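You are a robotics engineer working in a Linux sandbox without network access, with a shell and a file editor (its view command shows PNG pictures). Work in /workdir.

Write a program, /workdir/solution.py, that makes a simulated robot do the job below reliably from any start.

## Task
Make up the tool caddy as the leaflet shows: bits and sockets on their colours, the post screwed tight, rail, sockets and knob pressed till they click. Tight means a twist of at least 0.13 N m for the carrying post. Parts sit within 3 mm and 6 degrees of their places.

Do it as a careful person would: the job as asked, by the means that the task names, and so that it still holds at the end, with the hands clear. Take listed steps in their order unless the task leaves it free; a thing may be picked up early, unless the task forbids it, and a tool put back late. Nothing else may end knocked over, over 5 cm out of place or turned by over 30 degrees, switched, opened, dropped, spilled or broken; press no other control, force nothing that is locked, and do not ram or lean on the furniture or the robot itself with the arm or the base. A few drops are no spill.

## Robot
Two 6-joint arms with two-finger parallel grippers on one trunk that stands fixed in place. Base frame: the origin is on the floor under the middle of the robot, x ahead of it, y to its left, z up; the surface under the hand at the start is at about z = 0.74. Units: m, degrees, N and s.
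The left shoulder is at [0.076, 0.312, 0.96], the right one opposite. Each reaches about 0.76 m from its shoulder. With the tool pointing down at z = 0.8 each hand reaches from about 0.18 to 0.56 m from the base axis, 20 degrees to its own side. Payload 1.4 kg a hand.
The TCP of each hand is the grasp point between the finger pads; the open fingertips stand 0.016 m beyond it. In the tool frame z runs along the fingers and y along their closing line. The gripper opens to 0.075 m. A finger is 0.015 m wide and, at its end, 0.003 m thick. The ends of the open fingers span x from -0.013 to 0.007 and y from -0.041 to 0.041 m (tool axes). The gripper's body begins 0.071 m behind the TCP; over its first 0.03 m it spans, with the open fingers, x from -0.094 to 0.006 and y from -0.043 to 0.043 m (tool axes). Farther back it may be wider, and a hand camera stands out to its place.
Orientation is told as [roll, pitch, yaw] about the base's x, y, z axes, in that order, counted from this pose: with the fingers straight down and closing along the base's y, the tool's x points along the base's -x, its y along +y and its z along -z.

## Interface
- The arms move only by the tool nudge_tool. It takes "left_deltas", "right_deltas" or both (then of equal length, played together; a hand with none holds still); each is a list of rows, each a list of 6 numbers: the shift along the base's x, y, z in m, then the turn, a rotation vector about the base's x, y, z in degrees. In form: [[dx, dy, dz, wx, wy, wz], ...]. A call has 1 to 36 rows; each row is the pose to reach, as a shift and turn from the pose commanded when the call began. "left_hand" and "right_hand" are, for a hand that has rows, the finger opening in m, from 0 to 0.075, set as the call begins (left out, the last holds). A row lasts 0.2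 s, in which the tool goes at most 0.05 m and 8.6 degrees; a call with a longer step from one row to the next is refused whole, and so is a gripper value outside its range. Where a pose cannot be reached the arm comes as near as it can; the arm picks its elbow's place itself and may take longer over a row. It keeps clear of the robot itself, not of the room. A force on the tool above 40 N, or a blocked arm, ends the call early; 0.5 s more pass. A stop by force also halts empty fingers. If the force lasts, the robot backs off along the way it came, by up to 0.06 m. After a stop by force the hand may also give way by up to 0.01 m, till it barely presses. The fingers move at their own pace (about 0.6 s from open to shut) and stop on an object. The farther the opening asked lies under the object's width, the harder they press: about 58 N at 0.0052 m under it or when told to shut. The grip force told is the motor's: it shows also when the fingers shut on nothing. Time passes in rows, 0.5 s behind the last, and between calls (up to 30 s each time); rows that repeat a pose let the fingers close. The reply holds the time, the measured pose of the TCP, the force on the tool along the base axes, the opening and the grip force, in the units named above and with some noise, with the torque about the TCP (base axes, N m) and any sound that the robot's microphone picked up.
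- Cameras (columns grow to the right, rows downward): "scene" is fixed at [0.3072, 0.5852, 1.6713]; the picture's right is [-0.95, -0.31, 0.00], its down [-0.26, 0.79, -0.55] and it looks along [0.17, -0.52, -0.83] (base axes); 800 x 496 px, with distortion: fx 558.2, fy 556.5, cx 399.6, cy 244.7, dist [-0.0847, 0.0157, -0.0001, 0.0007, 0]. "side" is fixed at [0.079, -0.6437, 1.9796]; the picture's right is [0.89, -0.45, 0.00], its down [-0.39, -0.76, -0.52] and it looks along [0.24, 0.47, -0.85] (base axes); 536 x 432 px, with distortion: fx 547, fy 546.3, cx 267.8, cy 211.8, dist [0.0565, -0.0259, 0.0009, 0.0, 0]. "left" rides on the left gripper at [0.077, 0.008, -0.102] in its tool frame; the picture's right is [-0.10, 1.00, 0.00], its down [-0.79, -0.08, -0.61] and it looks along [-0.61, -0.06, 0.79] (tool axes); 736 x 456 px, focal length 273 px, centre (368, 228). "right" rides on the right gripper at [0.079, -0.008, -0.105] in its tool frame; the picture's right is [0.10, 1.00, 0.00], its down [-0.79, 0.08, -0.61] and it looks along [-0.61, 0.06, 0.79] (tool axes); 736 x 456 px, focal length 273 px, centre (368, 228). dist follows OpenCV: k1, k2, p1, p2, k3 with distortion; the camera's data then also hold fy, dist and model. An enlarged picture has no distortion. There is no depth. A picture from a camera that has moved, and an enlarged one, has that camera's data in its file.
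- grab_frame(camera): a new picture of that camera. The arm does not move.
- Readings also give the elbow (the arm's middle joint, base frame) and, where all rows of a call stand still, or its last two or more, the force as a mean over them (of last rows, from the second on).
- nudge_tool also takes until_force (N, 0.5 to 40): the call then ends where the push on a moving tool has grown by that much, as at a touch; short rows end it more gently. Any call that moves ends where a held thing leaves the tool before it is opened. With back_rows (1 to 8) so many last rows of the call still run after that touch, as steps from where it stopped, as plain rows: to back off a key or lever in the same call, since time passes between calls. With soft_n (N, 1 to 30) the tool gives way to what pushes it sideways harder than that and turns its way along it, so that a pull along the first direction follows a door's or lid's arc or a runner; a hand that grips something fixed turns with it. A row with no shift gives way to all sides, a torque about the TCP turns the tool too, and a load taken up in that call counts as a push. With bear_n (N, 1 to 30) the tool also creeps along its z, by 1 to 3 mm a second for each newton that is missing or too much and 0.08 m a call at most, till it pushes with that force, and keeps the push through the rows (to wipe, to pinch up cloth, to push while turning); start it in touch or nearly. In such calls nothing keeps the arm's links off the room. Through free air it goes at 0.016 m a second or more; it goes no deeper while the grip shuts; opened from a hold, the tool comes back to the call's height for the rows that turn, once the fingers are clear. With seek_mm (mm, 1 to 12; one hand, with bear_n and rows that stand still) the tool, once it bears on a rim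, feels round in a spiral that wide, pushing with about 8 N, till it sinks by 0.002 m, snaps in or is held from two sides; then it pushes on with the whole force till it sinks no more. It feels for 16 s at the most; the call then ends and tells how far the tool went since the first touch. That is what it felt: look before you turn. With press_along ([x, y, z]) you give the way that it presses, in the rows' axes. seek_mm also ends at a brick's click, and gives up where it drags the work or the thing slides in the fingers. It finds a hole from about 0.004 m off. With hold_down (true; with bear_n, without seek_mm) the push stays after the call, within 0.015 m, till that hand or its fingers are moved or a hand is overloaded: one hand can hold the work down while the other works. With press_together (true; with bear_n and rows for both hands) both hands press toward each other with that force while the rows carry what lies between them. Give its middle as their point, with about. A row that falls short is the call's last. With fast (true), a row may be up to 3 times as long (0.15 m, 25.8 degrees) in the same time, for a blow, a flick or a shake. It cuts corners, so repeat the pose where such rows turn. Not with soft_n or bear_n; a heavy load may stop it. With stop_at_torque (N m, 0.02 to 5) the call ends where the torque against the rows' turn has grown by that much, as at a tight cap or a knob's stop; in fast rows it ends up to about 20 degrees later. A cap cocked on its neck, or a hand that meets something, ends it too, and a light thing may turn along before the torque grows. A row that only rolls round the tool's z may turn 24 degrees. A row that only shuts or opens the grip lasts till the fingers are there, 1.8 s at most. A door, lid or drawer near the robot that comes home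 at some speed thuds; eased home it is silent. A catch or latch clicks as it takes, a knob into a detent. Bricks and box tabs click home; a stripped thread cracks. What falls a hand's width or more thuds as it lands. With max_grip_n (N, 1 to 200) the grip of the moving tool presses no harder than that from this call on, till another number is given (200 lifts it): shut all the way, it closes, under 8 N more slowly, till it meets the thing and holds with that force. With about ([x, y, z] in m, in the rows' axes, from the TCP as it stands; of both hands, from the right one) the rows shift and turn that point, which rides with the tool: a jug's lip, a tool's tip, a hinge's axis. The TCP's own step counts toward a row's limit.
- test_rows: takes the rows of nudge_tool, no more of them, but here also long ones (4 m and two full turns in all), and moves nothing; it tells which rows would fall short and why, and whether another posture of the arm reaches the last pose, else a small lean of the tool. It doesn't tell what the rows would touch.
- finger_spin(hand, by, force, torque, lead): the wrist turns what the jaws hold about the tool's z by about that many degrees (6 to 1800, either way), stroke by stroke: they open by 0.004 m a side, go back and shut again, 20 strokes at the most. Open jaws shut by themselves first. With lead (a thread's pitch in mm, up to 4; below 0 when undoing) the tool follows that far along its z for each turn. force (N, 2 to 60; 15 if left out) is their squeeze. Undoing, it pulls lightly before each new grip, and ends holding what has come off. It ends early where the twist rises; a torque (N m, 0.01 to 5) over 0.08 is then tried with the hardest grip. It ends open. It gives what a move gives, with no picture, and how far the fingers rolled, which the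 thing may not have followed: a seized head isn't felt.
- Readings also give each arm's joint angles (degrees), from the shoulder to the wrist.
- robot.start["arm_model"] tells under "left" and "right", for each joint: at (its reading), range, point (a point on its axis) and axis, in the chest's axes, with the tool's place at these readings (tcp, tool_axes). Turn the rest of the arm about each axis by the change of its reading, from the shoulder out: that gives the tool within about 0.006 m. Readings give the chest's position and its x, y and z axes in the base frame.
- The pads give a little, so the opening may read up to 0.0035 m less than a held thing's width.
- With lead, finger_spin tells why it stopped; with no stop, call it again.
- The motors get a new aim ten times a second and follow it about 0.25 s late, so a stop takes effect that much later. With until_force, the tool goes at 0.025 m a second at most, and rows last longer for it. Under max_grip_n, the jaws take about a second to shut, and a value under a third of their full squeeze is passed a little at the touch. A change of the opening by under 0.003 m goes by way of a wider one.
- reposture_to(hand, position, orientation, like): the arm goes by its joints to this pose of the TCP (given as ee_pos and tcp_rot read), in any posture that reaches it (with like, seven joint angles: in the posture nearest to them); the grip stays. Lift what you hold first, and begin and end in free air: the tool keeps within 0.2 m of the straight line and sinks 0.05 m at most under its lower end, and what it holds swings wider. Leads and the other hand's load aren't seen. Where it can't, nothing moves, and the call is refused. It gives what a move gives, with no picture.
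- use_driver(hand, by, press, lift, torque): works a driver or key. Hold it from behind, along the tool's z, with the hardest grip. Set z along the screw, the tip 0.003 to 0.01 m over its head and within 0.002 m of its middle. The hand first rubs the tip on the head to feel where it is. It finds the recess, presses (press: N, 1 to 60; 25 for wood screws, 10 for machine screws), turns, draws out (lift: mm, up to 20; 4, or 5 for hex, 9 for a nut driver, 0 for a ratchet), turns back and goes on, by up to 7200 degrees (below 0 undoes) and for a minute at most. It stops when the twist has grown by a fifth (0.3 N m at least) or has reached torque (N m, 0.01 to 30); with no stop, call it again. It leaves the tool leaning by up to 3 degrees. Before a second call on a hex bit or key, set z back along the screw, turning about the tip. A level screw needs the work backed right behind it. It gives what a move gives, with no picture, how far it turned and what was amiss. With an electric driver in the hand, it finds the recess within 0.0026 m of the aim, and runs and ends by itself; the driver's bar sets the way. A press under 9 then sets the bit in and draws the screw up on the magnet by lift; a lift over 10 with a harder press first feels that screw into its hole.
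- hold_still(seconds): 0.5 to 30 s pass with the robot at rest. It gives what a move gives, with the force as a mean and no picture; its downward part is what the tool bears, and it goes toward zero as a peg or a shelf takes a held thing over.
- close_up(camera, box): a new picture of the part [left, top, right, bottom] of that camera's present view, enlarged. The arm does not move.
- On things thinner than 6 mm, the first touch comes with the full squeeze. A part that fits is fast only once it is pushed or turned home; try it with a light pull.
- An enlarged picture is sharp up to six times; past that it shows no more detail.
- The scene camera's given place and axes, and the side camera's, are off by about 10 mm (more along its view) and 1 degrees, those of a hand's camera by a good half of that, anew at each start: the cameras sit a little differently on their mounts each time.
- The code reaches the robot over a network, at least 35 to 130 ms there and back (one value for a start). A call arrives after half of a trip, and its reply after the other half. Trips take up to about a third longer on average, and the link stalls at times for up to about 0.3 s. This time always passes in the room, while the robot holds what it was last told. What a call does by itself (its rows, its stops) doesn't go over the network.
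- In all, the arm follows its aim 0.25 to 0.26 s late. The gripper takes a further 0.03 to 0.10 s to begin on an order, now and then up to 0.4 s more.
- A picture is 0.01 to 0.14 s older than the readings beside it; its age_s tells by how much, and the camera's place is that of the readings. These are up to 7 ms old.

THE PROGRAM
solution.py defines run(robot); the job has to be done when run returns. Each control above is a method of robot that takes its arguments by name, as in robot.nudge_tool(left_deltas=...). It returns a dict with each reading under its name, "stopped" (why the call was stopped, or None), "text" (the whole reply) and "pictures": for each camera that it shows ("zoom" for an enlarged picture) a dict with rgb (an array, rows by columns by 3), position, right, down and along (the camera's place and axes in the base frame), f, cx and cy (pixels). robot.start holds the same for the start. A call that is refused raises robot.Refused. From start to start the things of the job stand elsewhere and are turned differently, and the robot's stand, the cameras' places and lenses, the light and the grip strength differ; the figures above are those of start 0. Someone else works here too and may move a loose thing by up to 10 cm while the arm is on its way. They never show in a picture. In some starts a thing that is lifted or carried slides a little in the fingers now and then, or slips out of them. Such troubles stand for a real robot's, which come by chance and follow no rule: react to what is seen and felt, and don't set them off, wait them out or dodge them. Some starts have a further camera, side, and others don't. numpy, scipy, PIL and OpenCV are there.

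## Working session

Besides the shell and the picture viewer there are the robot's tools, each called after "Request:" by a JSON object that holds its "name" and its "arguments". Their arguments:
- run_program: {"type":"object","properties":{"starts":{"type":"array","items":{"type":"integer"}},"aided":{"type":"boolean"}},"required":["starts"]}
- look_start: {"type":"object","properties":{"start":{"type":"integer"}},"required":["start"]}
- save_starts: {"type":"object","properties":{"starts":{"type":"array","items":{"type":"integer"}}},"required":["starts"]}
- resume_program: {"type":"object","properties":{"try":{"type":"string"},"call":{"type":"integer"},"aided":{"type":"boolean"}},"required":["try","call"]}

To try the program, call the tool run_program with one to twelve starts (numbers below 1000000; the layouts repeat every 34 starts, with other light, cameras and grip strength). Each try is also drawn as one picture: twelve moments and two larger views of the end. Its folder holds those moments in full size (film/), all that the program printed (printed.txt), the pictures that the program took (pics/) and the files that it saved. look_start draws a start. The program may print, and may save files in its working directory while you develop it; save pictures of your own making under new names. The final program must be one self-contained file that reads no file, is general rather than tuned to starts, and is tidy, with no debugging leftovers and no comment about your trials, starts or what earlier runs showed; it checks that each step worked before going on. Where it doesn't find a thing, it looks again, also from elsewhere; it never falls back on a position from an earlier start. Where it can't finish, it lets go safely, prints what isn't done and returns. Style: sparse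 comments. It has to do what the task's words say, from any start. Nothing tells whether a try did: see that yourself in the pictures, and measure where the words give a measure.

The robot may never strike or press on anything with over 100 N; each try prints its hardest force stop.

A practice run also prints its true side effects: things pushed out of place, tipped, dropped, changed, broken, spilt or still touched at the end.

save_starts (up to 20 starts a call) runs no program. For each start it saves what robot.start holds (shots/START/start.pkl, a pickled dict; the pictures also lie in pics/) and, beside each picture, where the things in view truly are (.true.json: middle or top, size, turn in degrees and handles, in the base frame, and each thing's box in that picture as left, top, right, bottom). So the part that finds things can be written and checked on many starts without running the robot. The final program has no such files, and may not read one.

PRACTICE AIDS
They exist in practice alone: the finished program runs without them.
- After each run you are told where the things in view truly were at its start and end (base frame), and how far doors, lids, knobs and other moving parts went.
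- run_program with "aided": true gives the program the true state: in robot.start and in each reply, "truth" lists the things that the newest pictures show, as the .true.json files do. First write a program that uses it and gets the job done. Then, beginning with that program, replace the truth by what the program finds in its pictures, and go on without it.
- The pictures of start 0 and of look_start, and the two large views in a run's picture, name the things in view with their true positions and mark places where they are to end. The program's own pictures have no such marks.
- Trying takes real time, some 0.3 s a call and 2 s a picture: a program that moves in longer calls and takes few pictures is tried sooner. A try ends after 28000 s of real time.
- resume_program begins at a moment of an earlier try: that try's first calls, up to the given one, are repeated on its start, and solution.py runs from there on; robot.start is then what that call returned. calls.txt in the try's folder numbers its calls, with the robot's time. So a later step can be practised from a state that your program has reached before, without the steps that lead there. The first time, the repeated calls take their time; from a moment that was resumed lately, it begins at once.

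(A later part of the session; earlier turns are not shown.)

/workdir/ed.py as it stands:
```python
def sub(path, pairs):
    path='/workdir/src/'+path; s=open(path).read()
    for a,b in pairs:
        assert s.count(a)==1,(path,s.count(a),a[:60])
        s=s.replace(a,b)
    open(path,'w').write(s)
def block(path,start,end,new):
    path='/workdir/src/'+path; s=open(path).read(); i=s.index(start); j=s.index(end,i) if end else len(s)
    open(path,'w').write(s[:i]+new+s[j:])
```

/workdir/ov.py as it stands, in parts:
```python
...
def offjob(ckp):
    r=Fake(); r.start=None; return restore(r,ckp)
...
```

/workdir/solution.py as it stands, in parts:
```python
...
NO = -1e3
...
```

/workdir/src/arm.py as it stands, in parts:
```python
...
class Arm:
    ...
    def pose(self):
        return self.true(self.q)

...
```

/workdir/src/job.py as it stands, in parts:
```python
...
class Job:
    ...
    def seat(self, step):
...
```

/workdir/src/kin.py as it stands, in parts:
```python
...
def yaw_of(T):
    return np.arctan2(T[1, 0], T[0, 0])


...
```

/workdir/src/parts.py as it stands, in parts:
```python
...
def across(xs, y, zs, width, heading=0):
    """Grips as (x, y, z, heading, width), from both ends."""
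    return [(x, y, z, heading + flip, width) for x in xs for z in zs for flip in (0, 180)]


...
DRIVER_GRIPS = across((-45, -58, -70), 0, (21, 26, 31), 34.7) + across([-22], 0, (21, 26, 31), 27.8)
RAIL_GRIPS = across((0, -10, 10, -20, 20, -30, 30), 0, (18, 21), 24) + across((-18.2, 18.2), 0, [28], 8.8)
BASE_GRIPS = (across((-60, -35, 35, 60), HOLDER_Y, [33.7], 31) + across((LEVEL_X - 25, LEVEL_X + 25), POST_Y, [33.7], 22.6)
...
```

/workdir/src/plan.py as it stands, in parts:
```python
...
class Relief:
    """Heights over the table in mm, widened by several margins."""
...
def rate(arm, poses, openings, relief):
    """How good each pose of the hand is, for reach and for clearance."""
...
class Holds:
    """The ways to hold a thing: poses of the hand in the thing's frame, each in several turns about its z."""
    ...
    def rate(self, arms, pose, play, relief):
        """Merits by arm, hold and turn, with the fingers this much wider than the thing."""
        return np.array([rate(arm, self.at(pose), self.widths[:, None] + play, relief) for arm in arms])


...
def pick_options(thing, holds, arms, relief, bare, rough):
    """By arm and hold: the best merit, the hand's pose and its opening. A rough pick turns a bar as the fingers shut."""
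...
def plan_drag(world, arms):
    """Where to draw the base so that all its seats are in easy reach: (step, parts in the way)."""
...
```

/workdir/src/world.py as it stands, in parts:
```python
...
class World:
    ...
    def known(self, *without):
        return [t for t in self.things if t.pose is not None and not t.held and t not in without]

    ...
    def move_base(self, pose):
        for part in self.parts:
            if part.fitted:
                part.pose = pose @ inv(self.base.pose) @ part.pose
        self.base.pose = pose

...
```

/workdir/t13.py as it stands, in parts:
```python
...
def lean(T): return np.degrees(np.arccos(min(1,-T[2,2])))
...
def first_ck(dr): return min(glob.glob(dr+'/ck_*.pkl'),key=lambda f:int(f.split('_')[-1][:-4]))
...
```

```bash
cd /workdir && sed -n 331,640p src/job.py
```

```text
            log('   grip %.1f of %.1f' % (arm.opening * 1e3, step.width * 1e3), sh(inv(grasp) @ arm.pose))  #dbg
            if -0.004 < arm.opening - step.width < 0.0018:
                return
            arm.grip(step.opening)
        self.stale = True
        raise Trouble('the fingers did not get round it')

    def pick(self, part, step):
        self.take(part, step)
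        step.arm.grasp = Grasp(part, step.arm, step)

    def see_hold(self, arm):
        """Measure how the part lies in the fingers; gives the view, with the part as one of the hand's own bodies."""
        view, grasp = self.look(arm), arm.grasp
        part = grasp.thing
        found = self.world.fit_held(view, part, grasp.hold)
        log('   held %.2f %d' % (found.support, found.count), sh(grasp.hold @ inv(view.tool) @ found.pose))  #dbg
        keep('held', name=part.name, hand=arm.hand, prior=grasp.hold, hold=inv(found.pose) @ view.tool, support=found.support)  #dbg
        if found.support > 0.55:
            grasp.hold = inv(found.pose) @ view.tool
        view.own.append((part.shape, view.tool @ inv(grasp.hold)))
        return view

    def let_go(self, arm, opening):
        if arm.grasp:
            arm.grasp.thing.held, arm.grasp = False, None
        arm.follow([arm.q], 0.5, may_stop=True)
        arm.grip(opening)
        arm.rise(0.05)

    def hover(self, arm, target, height):
        """Bring the held part over a place and measure its hold there."""
        hold = arm.grasp.hold
        self.travel(arm, raised(target @ hold, height))
        view = self.see_hold(arm)
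        if np.linalg.norm(small(inv(hold) @ arm.grasp.hold) * (1, 1, 1, 0.05, 0.05, 0.05)) > 0.009:
            arm.grasp.chance = CHANCE.copy()
            raise Trouble('it has slid in the fingers')
        return view

    def set_down(self, step):
        """Lower the held part on to a place. Twice the same early touch means that it hangs low in the fingers."""
        arm, grasp = step.arm, step.arm.grasp
        self.hover(arm, step.target, 0.035)
        up = step.target[2, :3]
        approach = Approach(arm, step.target @ grasp.hold, np.r_[(10 + grasp.excess) * up, np.zeros(6)])
        for height in np.arange(grasp.excess - 4, -13, -8):
            approach.go(np.r_[height * up, 0, 0, 0, -up])
            if approach.at @ up < 2.5 or approach.at @ up > height + 10:
                break
        early = approach.at @ up
        if early > 6 and abs(early - grasp.excess) > 7 and grasp.failures < 6:
            grasp.excess, self.stale = early, True
            raise Trouble('it touches too early')
        grasp.thing.pose = frame(None, approach.place[:3, :3] @ approach.at * (MM, MM, 0)) @ step.target
        self.let_go(arm, grasp.width + 0.016)
        if early > 6 or not grasp.thing.upright:
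            grasp.thing.lose(grasp.thing.pose)

    def drag_base(self, step):
        arm, base = step.arm, self.world.base
        self.take(base, step)
        hold = inv(base.pose) @ arm.pose
        try:
            arm.line(step.target @ hold, 0.3)
            for _ in range(2):
                arm.line(frame(None, arm.miss(step.target @ hold)[:3]) @ arm.true(arm.order), 0.2)
        finally:
            self.world.move_base(levelled(arm.pose @ inv(hold), TABLE))
            self.let_go(arm, step.opening)
        arm.rise(0.05)
        self.sight_caddy(self.look(arm), np.zeros(3))

    def line_up(self, step):
        """Measure a held part and its seat in one picture; gives the hand's pose with the part seated."""
        arm, world, part = step.arm, self.world, step.arm.grasp.thing
        spin = inv(world.base.pose @ part.seat) @ step.target
        view = self.hover(arm, step.target, (part.depth + 17) * MM)
        base, carrier = self.sight_caddy(view, part.seat[:3, 3]), part.carrier
        seat = base @ part.seat
        if carrier:
            spread = [1, 1, 0.5, 0.05, 0.05, 0.4 * carrier.turns]
            found = fit([view], carrier.shape, base @ carrier.seat, spread, world.bodies(carrier, world.base), put(inv(carrier.seat), part.seat[:3, 3]))
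            log('   carrier %.2f %d' % (found.support, found.count), sh(inv(base @ carrier.seat) @ found.pose))  #dbg
            if found.support > 0.45:
                seat = found.pose @ inv(carrier.seat) @ part.seat
        step.target = world.base.pose @ part.seat @ spin
        goal = seat @ spin @ arm.grasp.hold
        keep('goal', name=part.name, hand=arm.hand, base=base, seat=seat, goal=goal, tool=view.tool)  #dbg
        if arm.room(goal) < -0.02 or np.linalg.norm(arm.miss(goal)[:2]) > 0.02:
            raise Trouble('its seat has shifted')
        return goal

    def tighten(self):
        """One step towards having the post tight; tells whether it is."""
        post = self.world.post
        if not post.fitted:
            self.bring_to_seat(post)
        elif (step := plan_screw(self.world, self.arms)) is None:
            self.draw_base_near()
        else:
            self.take(post, step)
            try:
                post.fast = self.screw(step.arm, step.hold, step.width + 0.012)
            finally:
                self.let_go(step.arm, step.opening)
            if not post.fast:
                post.lose(post.pose)
        return post.fast

    def screw(self, arm, hold, opening):
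        """Turn the post, stroke by stroke, till the twist shows that it is tight."""
        post = levelled(arm.pose @ inv(hold))

        def hand(angles, z):
            return levelled(post, z) @ frame(rot(2, angles)) @ hold

        def limit(way):
            angles = way * np.radians(np.arange(0, 200, 4))
            fine = (arm.room(hand(angles, None)) > 0.06) & (abs(arm.joints(hand(angles, None))[:, 5]) < 1.7)
            return angles[max(fine.argmin() - 1, 0)]

        first, last, angle, turned, free, careful = limit(1), limit(-1), 0.0, 0.0, [0.05], False
        log('   strokes', np.degrees([first, last]))  #dbg
        while turned < np.radians(2200) and first - last > 0.5 and arm.opening > 0.016:
            if angle - last < 0.04:
                arm.follow([arm.q], 0.5)
                arm.grip(opening)
                z = TABLE + DECK * MM + 0.002
                arm.follow(arm.joints(hand(np.linspace(angle, first, 12), z)), 1.5)
                arm.settle(hand(first, z), near=0.0008)
                arm.grip(0)
                angle = first
            end, z = angle - 0.04 if careful else last, (arm.pose @ inv(hold))[2, 3] - 0.005
            limits = {} if careful else {'stop_at_torque': 0.17}
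            stopped = arm.follow(arm.joints(hand(np.linspace(angle, end, 12)[1:], z)), 0.6, rest=2, may_stop=True, **limits)
            if stopped:
                end = angle + wrap(yaw_of(inv(post) @ arm.pose @ inv(hold)) - (angle + end) / 2) + (end - angle) / 2
            turned, angle, twist_felt = turned + max(angle - end, 0.04), end, arm.torque - np.median(free)
            log('   turn %.0f %.0f' % tuple(np.degrees([turned, angle])), arm.torque, (inv(post) @ arm.pose @ inv(hold))[:3, 3].round(4) * 1e3)  #dbg
            if twist_felt > TIGHT and not stopped:
                return True
            if not stopped and not careful:
                free.append(arm.torque)
            careful = bool(stopped) or twist_felt > 0.1
        return False

    def seat(self, step):
        arm, world = step.arm, self.world
        part, width = arm.grasp.thing, arm.grasp.width
        approach = Approach(arm, self.line_up(step), stroke(0, 0, part.depth + 9))
        if not (approach.hook_in if part in (world.level, world.holder) else approach.rub_in)(part):
            raise Trouble('it does not go in')
        part.pose, part.fitted, part.fast = world.base.pose @ part.seat, True, approach.clicked
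        self.let_go(arm, width + 0.008)
        view = self.look(arm)
        self.sight_caddy(view, part.seat[:3, 3])
        if not self.looks_seated(part, [view]) and not part.fast:
            self.confirm([part], self.views_round(part.middle, 0.04, 3))

    def looks_seated(self, part, views):
        world = self.world
        seat = world.base.pose @ part.seat
        sure, pose = world.examine(part, seat, views, 2, 1.5)
        log('   seated', part.name, '%.2f' % sure, sh(inv(seat) @ pose))  #dbg
        return sure > 0.3 and world.at_seat(part, pose)

    def confirm(self, parts, views):
        """Mark those of the parts as loose that the views do not show on their seats."""
        self.find_base(views)
        for part in parts:
            if not self.looks_seated(part, views):
                part.lose(part.pose)

    def bring_to_seat(self, part):
        """One step on a part's way; tells whether it is fitted."""
        if part.fitted:
            return True
        if part.held:
            arm = next(arm for arm in self.arms if arm.grasp)
            step = self.next_place(arm, arm.grasp.failures < 3)
        else:
            step = plan_step(self.world, part, self.arms)
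            if step is None:
                return self.make_room(part)
            self.pick(part, step)
        if step.final:
            self.seat(step)
        else:
            self.set_down(step)
        return part.fitted

    def next_place(self, arm, to_seat):
        arm.grasp.failures += 1
        step = plan_place(self.world, arm, to_seat)
        if step is None:
            raise Stuck('there is no place for the ' + arm.grasp.thing.name)
        return step

    def move_aside(self, part, keep_off):
        step = plan_step(self.world, part, self.arms, Relief(keep_off))
        if step:
            self.pick(part, step)
            self.set_down(step)
        return step is not None

    def make_room(self, part):
        """Clear a part's nearest neighbour away, or else draw the base nearer."""
        loose = [other for other in self.world.known(part) if other in self.world.parts and not other.fitted]
        points = put(part.pose, footprint(part))
        gaps = [other.shape.distance(put(inv(other.pose), points), 0.2).min() for other in loose]
        keep_off = [Thing('room', [lathe([(0, 90), (9, 90)], 'mixed')]).at(frame(None, part.middle))]
        for k in np.argsort(gaps)[:3]:
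            if gaps[k] < 0.06 and self.move_aside(loose[k], keep_off):
                return False
        if self.draw_base_near():
            part.lose(part.pose)
        return False

    def draw_base_near(self):
        """One step towards having the base in easy reach; tells whether it is there."""
        world = self.world
        step, blocking = plan_drag(world, self.arms)
        if step is None:
            return True
        log('drag', step.target[:2, 3] - world.base.pose[:2, 3], [part.name for part in blocking])  #dbg
        keep_off = [world.base.at(pose) for pose in between(world.base.pose, step.target, 4)]
        if not any(self.move_aside(part, keep_off) for part in blocking):
            self.drag_base(step)
            return True
        return False

    def persist(self, thing, attempt):
        """Repeat an attempt till it is done, looking for what has gone astray in between."""
        for arm in self.arms:
            arm.shunned = []
        for _ in range(18):
            wanted = [part for part in self.world.parts if part.pose is None and part.searches < 3]
            busy = [arm for arm in self.arms if arm.grasp and arm.grasp.thing is not thing]
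            try:
                if self.stale or wanted:
                    self.review(wanted)
                elif thing.pose is None:
                    raise Stuck(f'the {thing.name} is not to be found')
                elif busy:
                    self.set_down(self.next_place(busy[0], False))
                elif attempt():
                    return checkpoint(self, thing.name)  #dbg
                    return
            except Trouble as trouble:
                print(f'{thing.name}: {trouble}')
                log('TROUBLE', thing.name, trouble)  #dbg
                if self.out:
                    self.out.shunned.append(self.out.bound_for)
        raise Stuck(f'the {thing.name} cannot be put in place')

    def assemble(self):
        world = self.world
        self.persist(world.base, self.draw_base_near)
        for _ in range(3):
            for part in world.parts:
                if not part.fitted:
                    part.searches = 0
                    self.persist(part, self.tighten if part is world.post else lambda: self.bring_to_seat(part))
            self.confirm([part for part in world.parts if not part.fast], self.views_round(world.base.middle, 0.09, 4))
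            if all(part.fitted for part in world.parts):
                return

    def withdraw(self):
        """Put down what is held and take the hands away."""
        self.stale = False
        for arm in self.arms:
            for _ in range(7):
                try:
                    if arm.grasp:
                        self.set_down(self.next_place(arm, False))
                except (Trouble, Stuck) as trouble:
                    print(trouble)
        try:
            for arm in self.arms:
                if arm.grasp:
                    self.let_go(arm, arm.grasp.width + 0.016)
            self.park()
        except Trouble as trouble:
            print(trouble)


def run(robot):
    robot = Rec(robot)  #dbg
    job = Job(robot)
    LOG.job = job  #dbg
    try:
        job.survey()
        checkpoint(job, 'survey')  #dbg
        if MODE == 'survey': return  #dbg
        job.assemble()
    except Exception as reason:
        print('Stopping:', reason)
        import traceback; log('STOP', reason, '' if isinstance(reason, (Stuck, Trouble)) else traceback.format_exc())  #dbg
    job.withdraw()
    undone = [part.name for part in job.world.parts if not (part.fast if part is job.world.post else part.fitted)]
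    print('Not done: ' + ', '.join(undone) if undone else 'The caddy is made up.')
```

```bash
cd /workdir && cat src/arm.py && cat t13.py && cat src/debug.py
```

```text
import numpy as np
from kin import *
from debug import *

STIFFNESS = np.array([75, 75, 75, 13, 13, 13])
# The corners of the hand's camera and body that come nearest to the robot's stand.
BULK = np.array([(x, side * y, z) for x, y, z in ((102, 24, -95), (102, 24, -128), (6, 44, -68), (-94, 44, -68), (0, 44, -250), (-85, 44, -250))
                 for side in (-1, 1)]) / 1000
# An arm's errors: joint offsets, twist of the camera's mount, joint sag under load, twist of the trunk.
SAG = np.r_[np.zeros(12), np.radians([0, 0.04, 0.01, 0.5, 1.2, 0]), np.zeros(6)]


def load_torques(hand, q):
    """Roughly what gravity asks of each joint."""
    (shoulder, elbow, knuckle, wrist), axes, tool = links(hand, q)
    masses = [(1.4, (shoulder + elbow) / 2), (1.0, (elbow + knuckle) / 2), (0.45, knuckle), (0.4, wrist),
              (0.7, wrist + 0.06 * tool[..., :3, 2])]
    torques = np.zeros(np.shape(q))
    for joint, at, axis, first in ((1, shoulder, axes[0][..., 1], 0), (2, elbow, axes[0][..., 1], 1),
                                   (3, knuckle, axes[0][..., 1], 2), (4, wrist, axes[3][..., 0], 4)):
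        lever = sum(m * (place - at) for m, place in masses[first:])
        torques[..., joint] = 9.81 * (lever[..., 0] * axis[..., 1] - lever[..., 1] * axis[..., 0])
    return torques


def camera_pose(picture):
    axes = np.array([picture['right'], picture['down'], picture['along']]).T
    return frame(Rot.from_matrix(axes).as_matrix(), picture['position'])


class Trouble(Exception):
    """A step did not go as planned."""


class Arm:
    """One arm, moved in true coordinates through a model of its errors."""

    def __init__(self, robot, hand):
        self.robot, self.hand = robot, hand
        self.errors, self.clicks, self.grasp = SAG.copy(), 0, None
        self.bound_for, self.shunned = None, []
        self.note(robot.start)
        self.order = self.q
        picture = robot.start['pictures'][hand]
        self.mount = inv(forward(hand, self.q)) @ camera_pose(picture)
        self.lens = picture['f'], np.array([picture['cx'], picture['cy']])

    def true(self, q, errors=None):
        e = self.errors if errors is None else errors
        return twist(e[18:]) @ forward(self.hand, q + e[:6] + e[12:18] * load_torques(self.hand, q))

    def camera(self, q, errors=None):
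        e = self.errors if errors is None else errors
        return self.true(q, e) @ self.mount @ twist(e[6:12])

    def joints(self, pose):
        e = self.errors
        bent = solve(self.hand, inv(twist(e[18:])) @ pose)[0] - e[:6]
        q = bent - e[12:18] * load_torques(self.hand, bent)
        return bent - e[12:18] * load_torques(self.hand, q)

    def room(self, poses):
        """How far the joints stay from their limits at these poses, and the hand from the robot's stand."""
        poses = inv(twist(self.errors[18:])) @ poses
        q, room = solve(self.hand, poses)
        q = q - self.errors[:6]
        x, y, z = np.moveaxis(put(poses, BULK), -1, 0)
        gap = np.minimum(np.hypot(np.maximum(x - 0.16, 0), np.maximum(z - 0.85, 0)),
                         np.hypot(np.hypot(x - 0.06, y - ARM_Y[self.hand]), np.maximum(z - 1, 0)) - 0.07)
        return np.min([room, q[..., 2] - BEND - STRETCH, np.minimum(q - Q_LO, Q_HI - q).min(-1), 10 * (gap.min(-1) - 0.018)], 0)

    @property
    def pose(self):
        return self.true(self.q)

    def note(self, reply):
        self.q, self.reply = read_joints(reply, self.hand), reply
        self.opening, self.torque = reply[self.hand + '_opening'], reply[self.hand + '_wrist_torque'][2]
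        self.clicks += any(line.startswith('heard') and ('snap' in line or 'click' in line) for line in reply['text'].split('\n'))

    def play(self, path, opening=None, may_stop=False, **options):
        """Send rows that take the command through these joint angles; tells why they stopped, if they did."""
        start, poses = forward(self.hand, self.order), forward(self.hand, path)
        rows = np.c_[poses[:, :3, 3] - start[:3, 3], np.degrees(turn_of(poses[:, :3, :3] @ start[:3, :3].T))]
        if opening is not None:
            options[self.hand + '_hand'] = float(np.clip(opening, 0, 0.075))
        try:
            self.note(self.robot.nudge_tool(**{self.hand + '_deltas': rows.round(7).tolist()}, **options))
        except self.robot.Refused as refusal:
            raise Trouble(str(refusal))
        self.order, stopped = path[-1], self.reply['stopped']
        if stopped:
            log('stop', stopped[:90])  #dbg
            self.relax()
        if self.grasp and (self.opening < self.grasp.opening - 0.005 or 'left the tool' in (stopped or '')):
            self.grasp.lost(self.pose)
            self.grasp = None
            raise Trouble('it slipped out of the fingers')
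        if stopped and not may_stop:
            raise Trouble(stopped)
        return stopped

    def relax(self):
        """Set the command to where the arm is; after a stop it is otherwise unknown."""
        self.order, reply = self.q, self.reply
        try:
            self.note(self.robot.reposture_to(hand=self.hand, position=list(reply[self.hand + '_ee_pos']),
                                              orientation=list(reply[self.hand + '_tcp_rot']), like=list(reply[self.hand + '_joint angles'])))
        except self.robot.Refused as refusal:
            print(refusal)
        log('relax', sh(inv(self.true(self.order)) @ self.pose), self.reply['stopped'])  #dbg

    def follow(self, corners, speed=1.0, opening=None, rest=0, **options):
        """Take the command through these joint angles, easing in and out."""
        corners = np.vstack([self.order, corners])
        dense = np.concatenate([np.linspace(a, b, 12, endpoint=False) for a, b in zip(corners, corners[1:])] + [corners[-1:]])
        poses = forward(self.hand, dense)
        shift = np.linalg.norm(np.diff(poses[:, :3, 3], axis=0), axis=1)
        swing = np.linalg.norm(turn_of(poses[1:, :3, :3] @ np.swapaxes(poses[:-1, :3, :3], 1, 2)), axis=1)
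        cost = np.r_[0, np.cumsum(np.maximum(shift / 0.04, swing / np.radians(7)) / speed + 1e-9)]
        n = int(np.ceil(cost[-1] + 1)) if cost[-1] > 0.3 else 1
        steps = np.minimum(np.minimum(np.arange(n) + 0.6, np.arange(n)[::-1] + 0.4), 1)
        at = np.cumsum(steps) / steps.sum() * cost[-1]
        path = np.array([np.interp(at, cost, column) for column in dense.T]).T
        path = np.vstack([path] + [path[-1]] * max(rest, speed > 1))
        for part in np.array_split(path, int(max(np.ceil(len(path) / 36), np.ceil(swing.sum() / 2.7)))):
            stopped = self.play(part, opening, **options, **({'fast': True} if speed > 1 else {}))
            if stopped:
                return stopped

    def line(self, goal, speed=1.0, opening=None, **options):
        return self.follow(self.joints(between(self.true(self.order), goal, 6)), speed, opening, **options)

    def rise(self, height, speed=0.6):
        self.line(raised(self.true(self.order), height), speed)

    def grip(self, opening):
        self.play(self.order[None], opening, may_stop=True)

    def miss(self, goal):
        return np.r_[goal[:3, 3] - self.pose[:3, 3], turn_of(goal[:3, :3] @ self.pose[:3, :3].T)]

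    def settle(self, goal, speed=0.3, near=0.0006, tries=7):
        """Move the command on till, in spite of friction, the readings agree with a pose; gives how far off it stays."""
        for k in range(tries):
            miss, order = self.miss(goal) * (0.8 if k else 1), self.true(self.order)
            if np.linalg.norm(miss * (1, 1, 0.6, 0.04, 0.04, 0.06)) < near * (0.6 + k / 5):
                break
            if k and np.linalg.norm(order[:3, 3] + miss[:3] - goal[:3, 3]) > 0.017:
                break
            self.line(frame(turn(miss[3:]) @ order[:3, :3], order[:3, 3] + miss[:3]), speed)
        log('   settle', k, (self.miss(goal)[:3] * 1e3).round(1), 'lead', ((self.true(self.order) - self.pose)[:3, 3] * 1e3).round(1))  #dbg
        return np.linalg.norm(self.miss(goal)[:3])

    def push(self, poses, forces, lead, **options):
        """Go through poses with the command ahead by lead, and wind up the soft joints to push with each force."""
        return self.follow(self.joints(poses) + lead + forces @ jacobian(self.hand, self.q)[:3] / STIFFNESS, 0.15, **options)
# planner dry run on a surveyed world
from bench import *
def lean(T): return np.degrees(np.arccos(min(1,-T[2,2])))
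def say(st): return '%s%.1f/%d%s'%(st.arm.hand[0],st.merit,lean(st.grasp),'' if st.final else '>')
def first_ck(dr): return min(glob.glob(dr+'/ck_*.pkl'),key=lambda f:int(f.split('_')[-1][:-4]))
def dry(dr):
    J=offjob(first_ck(dr)); W,arms=J.world,J.arms; t0=time.time(); st,bl=plan_drag(W,arms); o='%s(%d)'%(dr[-3:],int(dr.split('start')[-1])%34)
    if st:
        o+=' drag %s %s'%((st.target-W.base.pose)[:2,3].round(2),say(st))
        for b in bl:
            s2=plan_step(W,b,arms,Relief([W.base.at(p) for p in between(W.base.pose,st.target,4)])); o+=' '+b.name[:3]+(say(s2) if s2 else 'NONE')
            if s2: b.pose=s2.target
        W.move_base(st.target)
    o+=' |'
    for t in W.parts:
        if t.pose is None: o+=' '+t.name[:3]+':LOST'; t.pose=W.base.pose@t.seat; t.fitted=True; continue
        r=min(np.hypot(t.middle[0]-.06,t.middle[1]-y) for y in (.3,-.3)); p=''
        for k in range(4):
            st=plan_step(W,t,arms)
            if st is None: p+='NONE(%.3f)'%r; break
            p+=say(st); t.pose=st.target
            if st.final: break
        if not(st and k==0 and st.merit>-3): o+=' '+t.name[:3]+':'+p
        t.pose=W.base.pose@t.seat; t.fitted=True
        if t is W.post: s2=plan_screw(W,arms); o+=' screw:'+(say(s2) if s2 else 'NONE')
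    print(o,'%.0fs'%(time.time()-t0),flush=True)
if __name__=='__main__':
    for dr in sys.argv[1:]: dry(dr)
import numpy as np, pickle, time
from kin import *
np.set_printoptions(precision=4, suppress=True, linewidth=170)
class LOG: file = None; robot = None; n0 = 0; job = None; looked = False
def log(*a):
    if LOG.file: print('%4d' % (LOG.robot.n + LOG.n0), *a, file=LOG.file, flush=True)
def sh(T): return (small(T) * np.repeat([1e3, 57.3], 3)).round(1)
def keep(tag, **kw):
    if LOG.file:
        with open('keep.pkl', 'ab') as f: pickle.dump((LOG.robot.n + LOG.n0, tag, kw), f)
def checkpoint(J, tag=''):
    if not LOG.file: return
    n = J.robot.n + LOG.n0
    S = dict(n=n, table=J.world.table, things=[{k: v for k, v in t.__dict__.items() if k in ('pose', 'fitted', 'handled', 'refuted', 'last', 'fast', 'origin')} for t in J.world.things],
             out=J.arms.index(J.out) if J.out else None, arms=[{k: v for k, v in a.__dict__.items() if k not in ('robot', 'reply', 'grasp')} for a in J.arms])
    pickle.dump(S, open(f'ck_{n}.pkl', 'wb')); log('==', tag, 't=%.0f' % max(a.reply['clock'] for a in J.arms), 'cpu=%.0f' % time.process_time(), 'MB=%d' % (__import__('resource').getrusage(0).ru_maxrss / 1000))
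class Rec:
    def __init__(s, robot):
        s._r = robot; s.start = robot.start; s.Refused = robot.Refused; s.n = 0; s._f = open('log.pkl', 'wb'); s._put('start', {}, robot.start)
        LOG.file = open('dbg.txt', 'w'); LOG.robot = s; s.truth = robot.start.get('truth')
    def _put(s, name, kw, r):
        d = {k: v for k, v in r.items() if k != 'pictures'}
        d['pictures'] = {c: {k: v for k, v in p.items() if k != 'rgb'} for c, p in r.get('pictures', {}).items()}
        pickle.dump((s.n, name, kw, d), s._f); s._f.flush()
    def __getattr__(s, name):
        def call(**kw):
            if LOG.looked and LOG.job: keep('state', poses=[t.pose for t in LOG.job.world.things], errors=[a.errors for a in LOG.job.arms], grasps=[a.grasp and (a.grasp.thing.name, a.grasp.hold) for a in LOG.job.arms])
            LOG.looked = name == 'close_up'
            r = getattr(s._r, name)(**kw); s.n += 1; s._put(name, kw, r); return r
        return call
```

```bash
cd /workdir && cat src/world.py && cat ck.py | head -60
```

```text
import copy
import cv2
import numpy as np
from scipy.optimize import linear_sum_assignment
from kin import *
from vision import *
from calib import *
from debug import *

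AREA = np.array([[0.1, -0.8], [1.0, 0.8]])
HOLES = np.array([(x, y, 0) for x in (-54, -18, 18, 54) for y in (-22.5, 22.5)]) * MM
POST_FLANK = [(z, 9) for z in (24, 32, 40, 48, 56)] + [(z, 11.3) for z in (66, 75, 84)]


class Thing:
    """Turns tells how many ways round it looks the same about its z; 0 for a turned body."""

    def __init__(self, name, solids, keys=(), turns=1, grips=()):
        self.name, self.shape, self.keys, self.turns = name, Shape(solids), [NAMES.index(k) for k in keys], turns
        self.brim = BRIMS.get(name, self.shape.hi[2] / MM) - 3
        self.pose, self.grips, self.held, self.fitted = None, grips, False, False

    def at(self, pose):
        twin = copy.copy(self)
        twin.pose = pose
        return twin

    @property
    def middle(self):
        return put(self.pose, self.shape.middle)

    @property
    def upright(self):
        return self.pose[2, 2] > 0.94

    def rests(self, fallen):
        """The ways it can lie on a level floor."""
        tilts = [0] + ([np.pi / 2, np.pi] if fallen else []) + ([-np.pi / 2] if fallen and self.turns else [])
        tilts += [np.radians(55), np.radians(125)] if fallen and self.name == 'knob' else []
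        for tilt in tilts:
            R = rot(0, tilt)
            yaws = np.arange(0, 360 / max(self.turns, 1), 3 if self.turns else 12) if self.turns or 0 < tilt < 3 else [0]
            yield frame(rot(2, np.radians(yaws)) @ R, (0, 0, -(self.shape.ends @ R[2]).min()))


class Part(Thing):
    """Its seat is given on the base. It stands depth mm over the seat when it misses, and rest mm when it is in."""

    def __init__(self, name, solids, keys, turns, grips, seat, depth, snaps=False, carrier=None, rest=0):
        super().__init__(name, solids, keys, turns, grips)
        self.seat, self.depth, self.rest = frame(None, np.add(seat, (0, 0, DECK)) * MM), depth, rest
        self.snaps, self.carrier = snaps, carrier
        self.fast = self.handled = False
        self.last, self.origin, self.searches, self.refuted = None, None, 0, []

    def lose(self, pose):
        self.pose, self.last, self.searches, self.fitted, self.held = None, pose, 0, False, False


def in_range(points):
    x, y = points[..., 0], points[..., 1]
    return (x > 0.19) & (abs(y) < 0.72) & (np.hypot(x - 0.06, abs(y) - 0.3) < 0.8)


def cells(step):
    return np.stack(np.meshgrid(*(np.arange(a, b, step) for a, b in AREA.T), indexing='ij'), -1)


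def mosaic(views, z, step):
    """The table as seen from straight above."""
    xy = cells(step)
    points, total, weight = np.dstack([xy, np.full(xy.shape[:2], z)]), 0, 1e-9
    for view in views:
        uv = view.project(points)
        w = (view.sees(uv) * ((view.eye[2] - z) / ((points - view.eye) ** 2).sum(-1)) ** 4)[..., None]
        total, weight = total + w * view.sample(uv), weight + w
    return total / weight


def oblong(tone, step, half, band, yaws, sides=4, zone=1):
    """Where the tone best steps down across all the sides of an oblong: merit, x, y, yaw."""
    n = int((np.hypot(*half) + 1.5 * band) / step)
    u = np.stack(np.meshgrid(*[np.arange(-n, n + 1) * step] * 2, indexing='ij'), -1)
    best = (-1,)
    for yaw in np.radians(yaws):
        local, merit = u @ rot(2, yaw)[:2, :2], zone
        for axis, sign in ((0, -1), (1, -1), (1, 1), (0, 1))[:sides]:
            out = sign * local[..., axis] - half[axis]
            kernel = -np.sign(out) * (abs(out) < band) * (abs(local[..., 1 - axis]) < half[1 - axis])
            contrast = cv2.filter2D(tone.astype(np.float32), -1, (2 * kernel / abs(kernel).sum()).astype(np.float32))
            merit = merit * np.tanh(np.maximum(contrast, 0.01)) ** (1 / sides)
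        at = np.unravel_index(merit.argmax(), merit.shape)
        best = max(best, (merit.max(), *(AREA[0] + step * np.array(at)), yaw))
    return best


def agreed(points, colour, views, most):
    """Those of the points, some way apart, at which most views show the paint."""
    hits, seen = np.zeros((2, len(points)))
    for view in views if len(points) else ():
        uv = view.project(points)[None]
        hits += view.sees(uv)[0] * likeness(view.sample(uv), colour)[0]
        seen += view.sees(uv)[0]
    kept = []
    for point in points[np.argsort(-hits / (seen + 1.5))]:
        if len(kept) < most and all(np.linalg.norm(point - other) > 0.008 for other in kept):
            kept.append(point)
    return kept


class World:
    def __init__(self):
        self.base = Thing('base', base_solids(), ('yellow', 'green'), grips=BASE_GRIPS)
        self.block, self.leaflet = Thing('block', block_solids(), turns=2), Thing('leaflet', leaflet_solids())
        self.trays = [Thing('tray', tray_solids()) for _ in range(2)]
        spots = ('yellow', 'orange', 'green')
        self.level = Part('level', level_solids(), ('amber', 'lime'), 2, across((0, -12, 12, -24, 24), 0, (20, 25, 31), 16), (LEVEL_X, POST_Y, 0), 7)
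        self.driver = Part('driver', driver_solids(), ('mint',), 1, DRIVER_GRIPS, (0, DRIVER_Y, 0), 12)
        self.post = Part('post', post_solids(), (), 0, around([80], 22.6), (0, POST_Y, 0), 11, rest=4.5)
        self.knob = Part('knob', knob_solids(), ('brick',), 0, around((23, 31), 38), (0, POST_Y, 90), 10, True, self.post)
        self.rail = Part('rail', rail_solids(), spots, 1, RAIL_GRIPS, (0, RAIL_Y, 0), 8, True)
        self.holder = Part('holder', holder_solids(), spots, 1, across((0, -20, 20, -40, 40), 0, (20, 25, 31), 24), (0, HOLDER_Y, 0), 7)
        self.sockets = [Part(c + ' socket', socket_solids(c), (c,), 0, around((21, 27, 32), 2 * SOCKET_R[c]), (x, RAIL_Y, 10), 9, True, self.rail)
                        for c, x in SOCKET_X.items()]
        self.bits = [Part(c + ' bit', bit_solids(c), (c,), 0, around([36], 9.3), (x, HOLDER_Y, 4), 16, False, self.holder)
                     for c, x in BIT_X.items()]
        self.parts = [self.level, self.driver, self.post, self.knob, self.rail, *self.sockets, self.holder, *self.bits]
        self.things = [self.base, self.block, self.leaflet, *self.trays, *self.parts]
        self.table = None

    def known(self, *without):
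        return [t for t in self.things if t.pose is not None and not t.held and t not in without]

    def bodies(self, *without):
        return [(t.shape, t.pose) for t in self.known(self.leaflet, *without)]

    def move_base(self, pose):
        for part in self.parts:
            if part.fitted:
                part.pose = pose @ inv(self.base.pose) @ part.pose
        self.base.pose = pose

    def floor(self, points):
        """The height of what a loose thing would lie on there."""
        z = np.full(len(points), TABLE)
        for thing, top in ((self.trays[0], 4), (self.trays[1], 4), (self.block, 17), (self.base, DECK)):
            if thing.pose is not None:
                z[(abs(put(inv(thing.pose), points)[:, :2]) < thing.shape.hi[:2]).all(1)] = TABLE + top * MM
        return z

    def best_views(self, thing, pose, views, most=4):
        ranked, others = [], self.bodies(thing)
        points = put(pose, thing.shape.middle + 0.4 * (thing.shape.corners() - thing.shape.middle))
        for view in views:
            uv = view.project(points)
            seen, reach = view.sees(uv), np.linalg.norm(points - view.eye, axis=1)
            if seen.any():
                seen &= view.cast(others, view.rays(uv))[0] > reach
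                ranked.append((seen.mean() ** 2 * view.f ** 0.5 / reach.mean(), view))
        return [view for merit, view in sorted(ranked, key=lambda r: -r[0])[:most] if merit > 0]

    def examine(self, thing, pose, views, doubt=4.0, tilt=1.0):
        """Fit a thing near a pose; gives how sure the fit is, and the pose."""
        views = self.best_views(thing, pose, views)
        standing = pose[2, 2] > 0.94
        spread = [doubt, doubt, 1.5 * tilt] if standing else [doubt] * 3
        spread += [tilt, tilt, 0.8 * doubt] if thing.turns else [0.3 * tilt, 0.3 * tilt, 0] if standing else [2 * doubt] * 2 + [0]
        found = fit(views, thing.shape, pose, spread, self.bodies(thing), count=140 if thing.turns else 70)
        paint = 0.7 if thing is self.post else colour_score(views, thing.shape, found.pose[None])[0] if views else 0
        return found.support ** 2 * paint ** 0.5, found.pose

    def fit_base(self, view, about=None):
        """The base in one view. Its long edges fit in wrong places too, so a weak fit is tried against rivals."""
        base = self.base

        def attempt(pose, doubt):
            others = [(t.shape, pose @ inv(base.pose) @ t.pose if t.fitted else t.pose) for t in self.known(base, self.leaflet)]
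            return fit([view], base.shape, pose, [doubt, doubt, 1.2, 0.3, 0.3, doubt / 3], others, about, 200)

        found = attempt(base.pose, 3)
        if found.support < 0.85:
            log('   base first %.2f' % found.support)  #dbg
            merit, guess = guess_base(view, base, [0])
            rivals = [base.pose @ flat(x * MM, y * MM, 0, 0) for x in range(-22, 23, 11) for y in (-10, 0, 10)] + [guess] * (merit > 0.3)
            found = max([found] + [attempt(pose, 5) for pose in rivals], key=lambda f: f.support - 5 / (f.count + 1))
        return found

    def fit_held(self, view, part, hold):
        """A part in the fingers, where it may have slid down or swung round."""
        pad, others = frame(None, (0, 0, 0.008)), self.bodies()

        def attempt(drop, swing, spread):
            pose = raised(view.tool @ pad @ frame(rot(1, np.radians(swing))) @ inv(hold @ pad), -drop * MM)
            return fit([view], part.shape, pose, np.multiply(spread, [1] * 5 + [bool(part.turns)]), others, (hold @ pad)[:3, 3])

        found = attempt(0, 0, [1.5, 0.6, 1.2, 0.4, 1.5, 0.5])
        if found.support < 0.82:
            log('   held first %.2f' % found.support)  #dbg
            rivals = [attempt(drop, swing, [2.5, 0.6, 2.5, 0.4, 4, 0.5]) for drop in (0, 7, 14, 21) for swing in (0, -10, 10, -22, 22, -36, 36, -52, 52)]
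            best = max(rivals, key=lambda f: f.support - 6 / (f.count + 1))
            found = best if best.support > found.support + 0.1 else found
        return found

    def guesses(self, thing, views, fallen):
        """Poses that would put one of the thing's paints on a patch of that paint."""
        points, _, colours = thing.shape.patches()
        poses = [np.zeros((0, 4, 4))]
        for rest in thing.rests(fallen):
            for key in thing.keys:
                own = points[colours == key]
                anchors = [(x * MM, 0, 0.02) for x in (-92, -78, -60, -3)] if thing is self.driver else [own.mean(0)]
                spots = put(rest, np.array(anchors)).swapaxes(0, 1)
                height = spots[0, 0, 2]
                found = [np.zeros((0, 3))]
                for view in views:
                    uv = view.spots(key)
                    found.append(view.ground(uv, self.floor(view.ground(uv, TABLE + 0.01 + height)) + height))
                found = np.concatenate(found)
                found = found[in_range(found)]
                for shape, pose in self.bodies(thing, self.base, *self.trays):
                    found = found[shape.distance(put(inv(pose), found)) > 0.002]
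                found = agreed(found, key, views, 8 if len(rest) > 1 else 60)
                poses += [frame(None, place - spot) @ rest for place in found for spot in spots]
        return np.concatenate(poses)

    def post_guesses(self, fallen):
        poses, last = [], self.post.last
        for rest in list(self.post.rests(fallen and last is not None))[:2]:
            xy = cells(0.003 if len(rest) == 1 else 0.006).reshape(-1, 2)
            xy = xy[in_range(xy)]
            if len(rest) > 1:
                xy = xy[np.linalg.norm(xy - last[:2, 3], axis=1) < 0.18]
            places = np.c_[xy, self.floor(np.c_[xy, xy[:, 0] * 0 + TABLE])]
            poses.append((frame(None, places)[:, None] @ rest).reshape(-1, 4, 4))
        return np.concatenate(poses)

    def find(self, thing, views, fallen=False):
        """Look for a thing all over the table; gives how sure the best find is, and its pose."""
        if thing is self.post:
            poses = self.post_guesses(fallen)
            merit = edge_score(views, POST_FLANK, poses)
        else:
            poses = self.guesses(thing, views, fallen)
            merit = colour_score(views, thing.shape, poses) if len(poses) else np.zeros(0)
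        marks = put(poses, np.array([thing.shape.middle, thing.shape.middle + [0, 0, 0.02]] + [[0.02, 0, 0]] * (thing.turns > 0)))
        top, tries = merit.max(initial=0), []
        while len(tries) < 5 + 3 * fallen + 3 * (thing is self.driver) and merit.max(initial=0) > max(0.5 * top, 0.05):
            k = merit.argmax()
            tries.append((poses[k], (merit[k] / top) ** 0.3))
            merit[np.linalg.norm(marks - marks[k], axis=-1).max(1) < 0.012] = 0
        if thing.handled:
            seat = self.base.pose @ thing.seat
            tries += [(pose, 1) for pose in (thing.origin, seat, raised(seat, thing.depth * MM / 2), raised(seat, thing.depth * MM))]
        best = (0, None)
        for pose, weight in tries:
            sure, pose = self.examine(thing, pose, views)
            sure *= weight * 0.7 ** sum(np.linalg.norm((pose - other)[:3, 3]) < 0.012 for other in thing.refuted[1:])
            sure *= 1 if pose[2, 2] > 0.94 else 0.8
            if sure > best[0] and not self.overlaps(thing, pose):
                best = sure, pose
        return best

    def overlaps(self, thing, pose):
        points = put(pose, thing.shape.patches()[0])
        return any((shape.distance(put(inv(at), points)) < -0.0025).mean() > 0.1 for shape, at in self.bodies(thing, *self.mates(thing)))

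    def mates(self, part):
        """The things that a part may stand in."""
        return [part.carrier] * part.handled + [self.block] * (part in self.bits)

    def map_table(self, views):
        """The bare wood, the trays, the bit block and the leaflet."""
        step = 0.004
        picture = mosaic(views, TABLE + 0.008, step)
        warmth = 5 * (picture[..., 0] - picture[..., 2]) / (picture.sum(-1) + 1)
        places = np.dstack([cells(step), np.full(warmth.shape, TABLE)]).reshape(-1, 3)
        self.table = warmth > 0.3
        for thing in (*self.trays, self.block):
            thing.pose = None

        def cold():
            taken = (self.floor(places).reshape(warmth.shape) > TABLE) | (picture.sum(-1) < 5)
            return -np.where(taken, np.median(warmth[self.table]), warmth)

        def within(middle, half):
            return (abs(cells(step) - middle) < half).all(-1)

        for tray in self.trays:
            merit, x, y, yaw = oblong(cold(), step, (0.128, 0.118), 0.014, range(-16, 17, 4), 4, within((0.55, 0), (0.22, 0.5)))
            log('tray %.2f' % merit)  #dbg
            if merit > 0.15:
                tray.pose = fit(views, tray.shape, flat(x, y, TABLE, yaw), [4, 4, 0, 0, 0, 1.5], count=60).pose
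        merit, x, y, yaw = oblong(cold(), step, (0.03, 0.22), 0.035, range(-20, 21, 4), 3, within((0.8, 0), (0.22, 0.36)))
        log('leaflet %.2f' % merit)  #dbg
        self.leaflet.pose = flat(x, y, TABLE, yaw) @ frame(None, (-0.03, 0, 0)) if merit > 0.12 else None
        in_tray = abs(self.floor(places) - TABLE - 0.004).reshape(warmth.shape) < MM
        merit, x, y, yaw = oblong(warmth * in_tray, step, (0.07, 0.037), 0.01, range(0, 180, 6))
        log('block %.2f' % merit)  #dbg
        if merit > 0.2:
            self.block.pose = self.examine(self.block, flat(x, y, TABLE + 0.004, yaw), views, tilt=0.1)[1]

    def find_bits(self, bits, views):
        """Tell which bit stands in which hole of the block."""
        poses = flat(*self.block.pose[:2, 3], TABLE + 0.004, yaw_of(self.block.pose)) @ frame(None, HOLES)
        views = self.best_views(self.block, self.block.pose, views, 6)
        merit = np.array([colour_score(views, bit.shape, poses) for bit in bits])
        log('bits', merit.max(1).round(2), np.sort(merit, 1)[:, -2].round(2))  #dbg
        for i, k in zip(*linear_sum_assignment(-np.log(merit + 0.05))):
            if merit[i, k] > 0.1 and all(np.linalg.norm((poses[k] - other)[:3, 3]) > 0.008 for other in bits[i].refuted[1:]):
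                bits[i].pose = poses[k]

    def take_stock(self, views):
        """Find all that is loose; a thing that these views miss is left where it was last seen."""
        loose = [part for part in (self.holder, self.rail, self.driver, self.level, self.knob, *self.sockets, self.post, *self.bits)
                 if not part.fitted and not part.held]
        before = [part.pose for part in loose]
        for part in loose:
            part.pose = None
        self.map_table(views)
        bits = [bit for bit in self.bits if not bit.handled]
        if bits and self.block.pose is not None:
            self.find_bits(bits, views)
        for part, was in zip(loose, before):
            if part.pose is None:
                sure, pose = self.find(part, views, part.handled or part.searches > 0)
                part.pose = pose if sure > 0.2 else was
                log('found', part.name, '%.2f' % sure, '' if pose is None else pose[:3, 2:].T.round(3).ravel())  #dbg
            part.searches += part.pose is None
            part.fitted = part.handled and self.at_seat(part, part.pose)
        if self.leaflet.pose is not None:
            points = np.concatenate([put(inv(self.leaflet.pose) @ thing.pose, thing.shape.corners()) for thing in self.known(self.leaflet)])
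            overlap = points[abs(points[:, 1]) < 0.24, 0].max(initial=-1) + 0.02
            self.leaflet.pose = self.leaflet.pose @ frame(None, (np.clip(overlap, 0, 0.08), 0, 0))

    def at_seat(self, part, pose):
        if pose is None:
            return False
        off = inv(self.base.pose @ part.seat) @ pose
        turned = abs(wrap(yaw_of(off) * part.turns)) / max(part.turns, 1)
        return np.hypot(*off[:2, 3]) < 0.004 and -3.5 < off[2, 3] / MM < 3 + part.rest and off[2, 2] > np.cos(0.1) and turned < 0.1
from dev import *
import job as jobmod
from job import *
def restore(robot,path,cls=None):
    S=pickle.load(open(path,'rb')); cls=cls or Job; st=robot.start
    robot.start=pickle.load(open('/workdir/shots/0/start.pkl','rb')); J=cls(robot); robot.start=st
    LOG.n0=S['n']; J.world.table=S['table']
    for t,x in zip(J.world.things,S['things']): t.__dict__.update(x)
    for a,x in zip(J.arms,S['arms']): a.__dict__.update(x)
    J.out=None if S['out'] is None else J.arms[S['out']]
    return J
def kept(dr):
    out=[]
    with open(dr+'/keep.pkl','rb') as f:
        while True:
            try: out.append(pickle.load(f))
            except EOFError: return out
```

```bash
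cd /workdir && cat > t14.py <<'E'
from t13 import *
dr=sys.argv[1]; name=sys.argv[2]
J=offjob(first_ck(dr)); W,arms=J.world,J.arms
st,bl=plan_drag(W,arms)
if st: W.move_base(st.target)
for t in W.parts:
    if t.name==name: break
    t.pose=W.base.pose@t.seat; t.fitted=True
relief,bare=Relief(W.known()),Relief(W.known(t)); holds=Holds(t); seat=W.base.pose@t.seat
s=pick_options(t,holds,arms,relief,bare,False); e=holds.rate(arms,seat,0.005,bare)-holds.costs[:,None]
print('pose',t.pose[:3,3],np.degrees(yaw_of(t.pose)),'seat',seat[:3,3],np.degrees(yaw_of(seat)))
for a in range(2):
    print('arm',a,'pick ok',(s[0][a]>NO/2).sum(),'%.1f'%s[0][a].max(),'seat ok',(e[a].max(-1)>NO/2).sum(),'%.1f'%e[a].max(),'both %.1f'%(s[0][a]+e[a].max(-1)).max())
    for nm,m in (('pick',s[0][a]),('seat',e[a].max(-1))):
        for h in np.argsort(-m)[:4]: print('   ',nm,'%.1f'%m[h],(holds.poses[h][:3,3]*1e3).round(0),'lean %.0f'%lean(holds.poses[h]),holds.widths[h],'pick %.1f seat %.1f'%(s[0][a][h],e[a][h].max()))
E
OMP_NUM_THREADS=1 python3 t14.py runs/027_start106 rail; OMP_NUM_THREADS=1 python3 t14.py runs/027_start102 rail
```

```text
pose [ 0.5236 -0.2543  0.7436] 2.369337787607813 seat [ 0.409  -0.0249  0.756 ] 5.9894456946715
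arm 0 pick ok 0 -1000.0 seat ok 0 -1000.0 both -2000.0
    pick -1000.0 [ 0.  0. 18.] lean 24 0.024 pick -1000.0 seat -1000.0
    pick -1000.0 [ 0.  0. 18.] lean 16 0.024 pick -1000.0 seat -1000.0
    pick -1000.0 [ 0.  0. 18.] lean 8 0.024 pick -1000.0 seat -1000.0
    pick -1000.0 [ 0.  0. 18.] lean 0 0.024 pick -1000.0 seat -1000.0
    seat -1000.0 [ 0.  0. 18.] lean 24 0.024 pick -1000.0 seat -1000.0
    seat -1000.0 [ 0.  0. 18.] lean 16 0.024 pick -1000.0 seat -1000.0
    seat -1000.0 [ 0.  0. 18.] lean 8 0.024 pick -1000.0 seat -1000.0
    seat -1000.0 [ 0.  0. 18.] lean 0 0.024 pick -1000.0 seat -1000.0
arm 1 pick ok 111 -0.0 seat ok 0 -1000.0 both -1000.4
    pick -0.0 [10.  0. 21.] lean 8 0.024 pick -0.0 seat -1000.4
    pick -0.0 [-18.   0.  28.] lean 8 0.0088 pick -0.0 seat -1004.3
    pick -0.0 [-20.   0.  21.] lean 8 0.024 pick -0.0 seat -1000.6
    pick -0.2 [18.  0. 28.] lean 8 0.0088 pick -0.2 seat -1004.3
    seat -1000.0 [ 0.  0. 18.] lean 24 0.024 pick -1000.0 seat -1000.0
    seat -1000.0 [ 0.  0. 18.] lean 16 0.024 pick -1000.0 seat -1000.0
    seat -1000.0 [ 0.  0. 18.] lean 8 0.024 pick -1000.0 seat -1000.0
    seat -1000.0 [ 0.  0. 18.] lean 0 0.024 pick -1.5 seat -1000.0
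pose [ 0.5166 -0.1707  0.7451] -0.42123467635866285 seat [0.4007 0.0512 0.756 ] -95.15321262705508
arm 0 pick ok 0 -1000.0 seat ok 12 -1.9 both -1001.9
    pick -1000.0 [ 0.  0. 18.] lean 24 0.024 pick -1000.0 seat -1000.0
    pick -1000.0 [ 0.  0. 18.] lean 16 0.024 pick -1000.0 seat -1000.0
    pick -1000.0 [ 0.  0. 18.] lean 8 0.024 pick -1000.0 seat -1000.0
    pick -1000.0 [ 0.  0. 18.] lean 0 0.024 pick -1000.0 seat -1000.0
    seat -1.9 [30.  0. 18.] lean 8 0.024 pick -1000.0 seat -1.9
    seat -2.1 [30.  0. 21.] lean 8 0.024 pick -1000.0 seat -2.1
    seat -2.1 [-30.   0.  18.] lean 16 0.024 pick -1000.0 seat -2.1
    seat -2.2 [-30.   0.  18.] lean 8 0.024 pick -1000.0 seat -2.2
arm 1 pick ok 121 -0.1 seat ok 0 -1000.0 both -1000.1
    pick -0.1 [10.  0. 21.] lean 8 0.024 pick -0.1 seat -1000.4
    pick -0.1 [10.  0. 18.] lean 8 0.024 pick -0.1 seat -1000.2
    pick -0.1 [ 0.  0. 21.] lean 8 0.024 pick -0.1 seat -1000.1
    pick -0.1 [ 0.  0. 18.] lean 8 0.024 pick -0.1 seat -1000.0
    seat -1000.0 [ 0.  0. 18.] lean 24 0.024 pick -1000.0 seat -1000.0
    seat -1000.0 [ 0.  0. 18.] lean 16 0.024 pick -1000.0 seat -1000.0
    seat -1000.0 [ 0.  0. 18.] lean 8 0.024 pick -1000.0 seat -1000.0
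    seat -1000.0 [ 0.  0. 18.] lean 0 0.024 pick -1000.0 seat -1000.0
```

```bash
cd /workdir && python3 - <<'E'
from ed import *
sub('parts.py',[("RAIL_GRIPS = across((0, -10, 10, -20, 20, -30, 30), 0, (18, 21), 24) + across((-18.2, 18.2), 0, [28], 8.8)",
"RAIL_GRIPS = (across((0, -15, 15, -28, 28, -38, 38, -45, 45), 0, (18, 21), 24)\n              + [grip for heading in (0, 45, 90, 135) for grip in across((-18.2, 18.2), 0, [28], 8.8, heading)])")])
E
(OMP_NUM_THREADS=1 python3 t13.py runs/027_start10[2-5] > a.txt & OMP_NUM_THREADS=1 python3 t13.py runs/027_start10[6-9] > b.txt; wait; cat a.txt b.txt)
```

```text
102(0) drag [-0.07  0.02] l-0.6/0> | lev:l-10.0/46>l-0.8/7 dri:LOST screw:l-2.3/0 kno:r-4.4/47 rai:r-5.5/7>l-2.2/7 ora:r-4.3/46 24s
103(1) drag [-0.1   0.03] r-0.5/0> | lev:l-6.0/45 dri:r-3.4/8 screw:r-0.8/0 kno:r-4.2/46 rai:r-5.3/0>r-1.8/0 ora:r-3.0/29 yel:r-6.1/49 blu:r-5.0/47 pur:r-4.7/43 hol:l-11.0/48>l-1.1/7 24s
104(2) drag [-0.09  0.01] r-0.7/0> rair-2.6/0> orar-2.9/0> | lev:l-9.9/47>r-0.7/7 screw:r-1.4/0 rai:r-3.1/7 red:r-4.5/46 yel:r-6.6/48 blu:r-3.8/47 bla:r-3.0/36 33s
105(3) drag [-0.04  0.  ] r-0.9/0> | lev:l-3.7/35 screw:r-2.1/0 kno:r-3.6/41 rai:r-19.7/46>r-5.6/15 hol:l-5.7/12>l-1.5/7 37s
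106(4) drag [-0.14  0.07] l-0.5/7> levl-3.9/22> oral-2.9/0> grer-2.9/0> | screw:l-1.3/0 rai:r-6.4/48 yel:r-5.4/48 bla:l-3.4/29 28s
107(5) drag [-0.13 -0.02] r-0.7/7> yell-2.9/0> grer-2.9/0> | dri:r-4.3/0>r-1.7/22 screw:r-2.1/0 rai:r-6.3/7>r-2.5/15 ora:NONE(0.689) blu:r-4.5/47 pur:r-5.3/49 hol:l-9.1/25>r-0.9/0 31s
108(6) drag [0.04 0.  ] l-0.8/7> | lev:l-5.9/12>l-1.0/7 screw:r-1.3/0 rai:r-5.0/7>r-1.8/0 gre:r-5.5/44 pur:r-3.0/30 bla:l-3.9/7>r-1.1/7 26s
109(7) drag [-0.07 -0.02] r-0.6/0> purr-2.9/0> | lev:NONE(0.681) screw:r-2.1/0 kno:r-4.1/46 rai:r-5.7/0>r-1.8/15 33s
```

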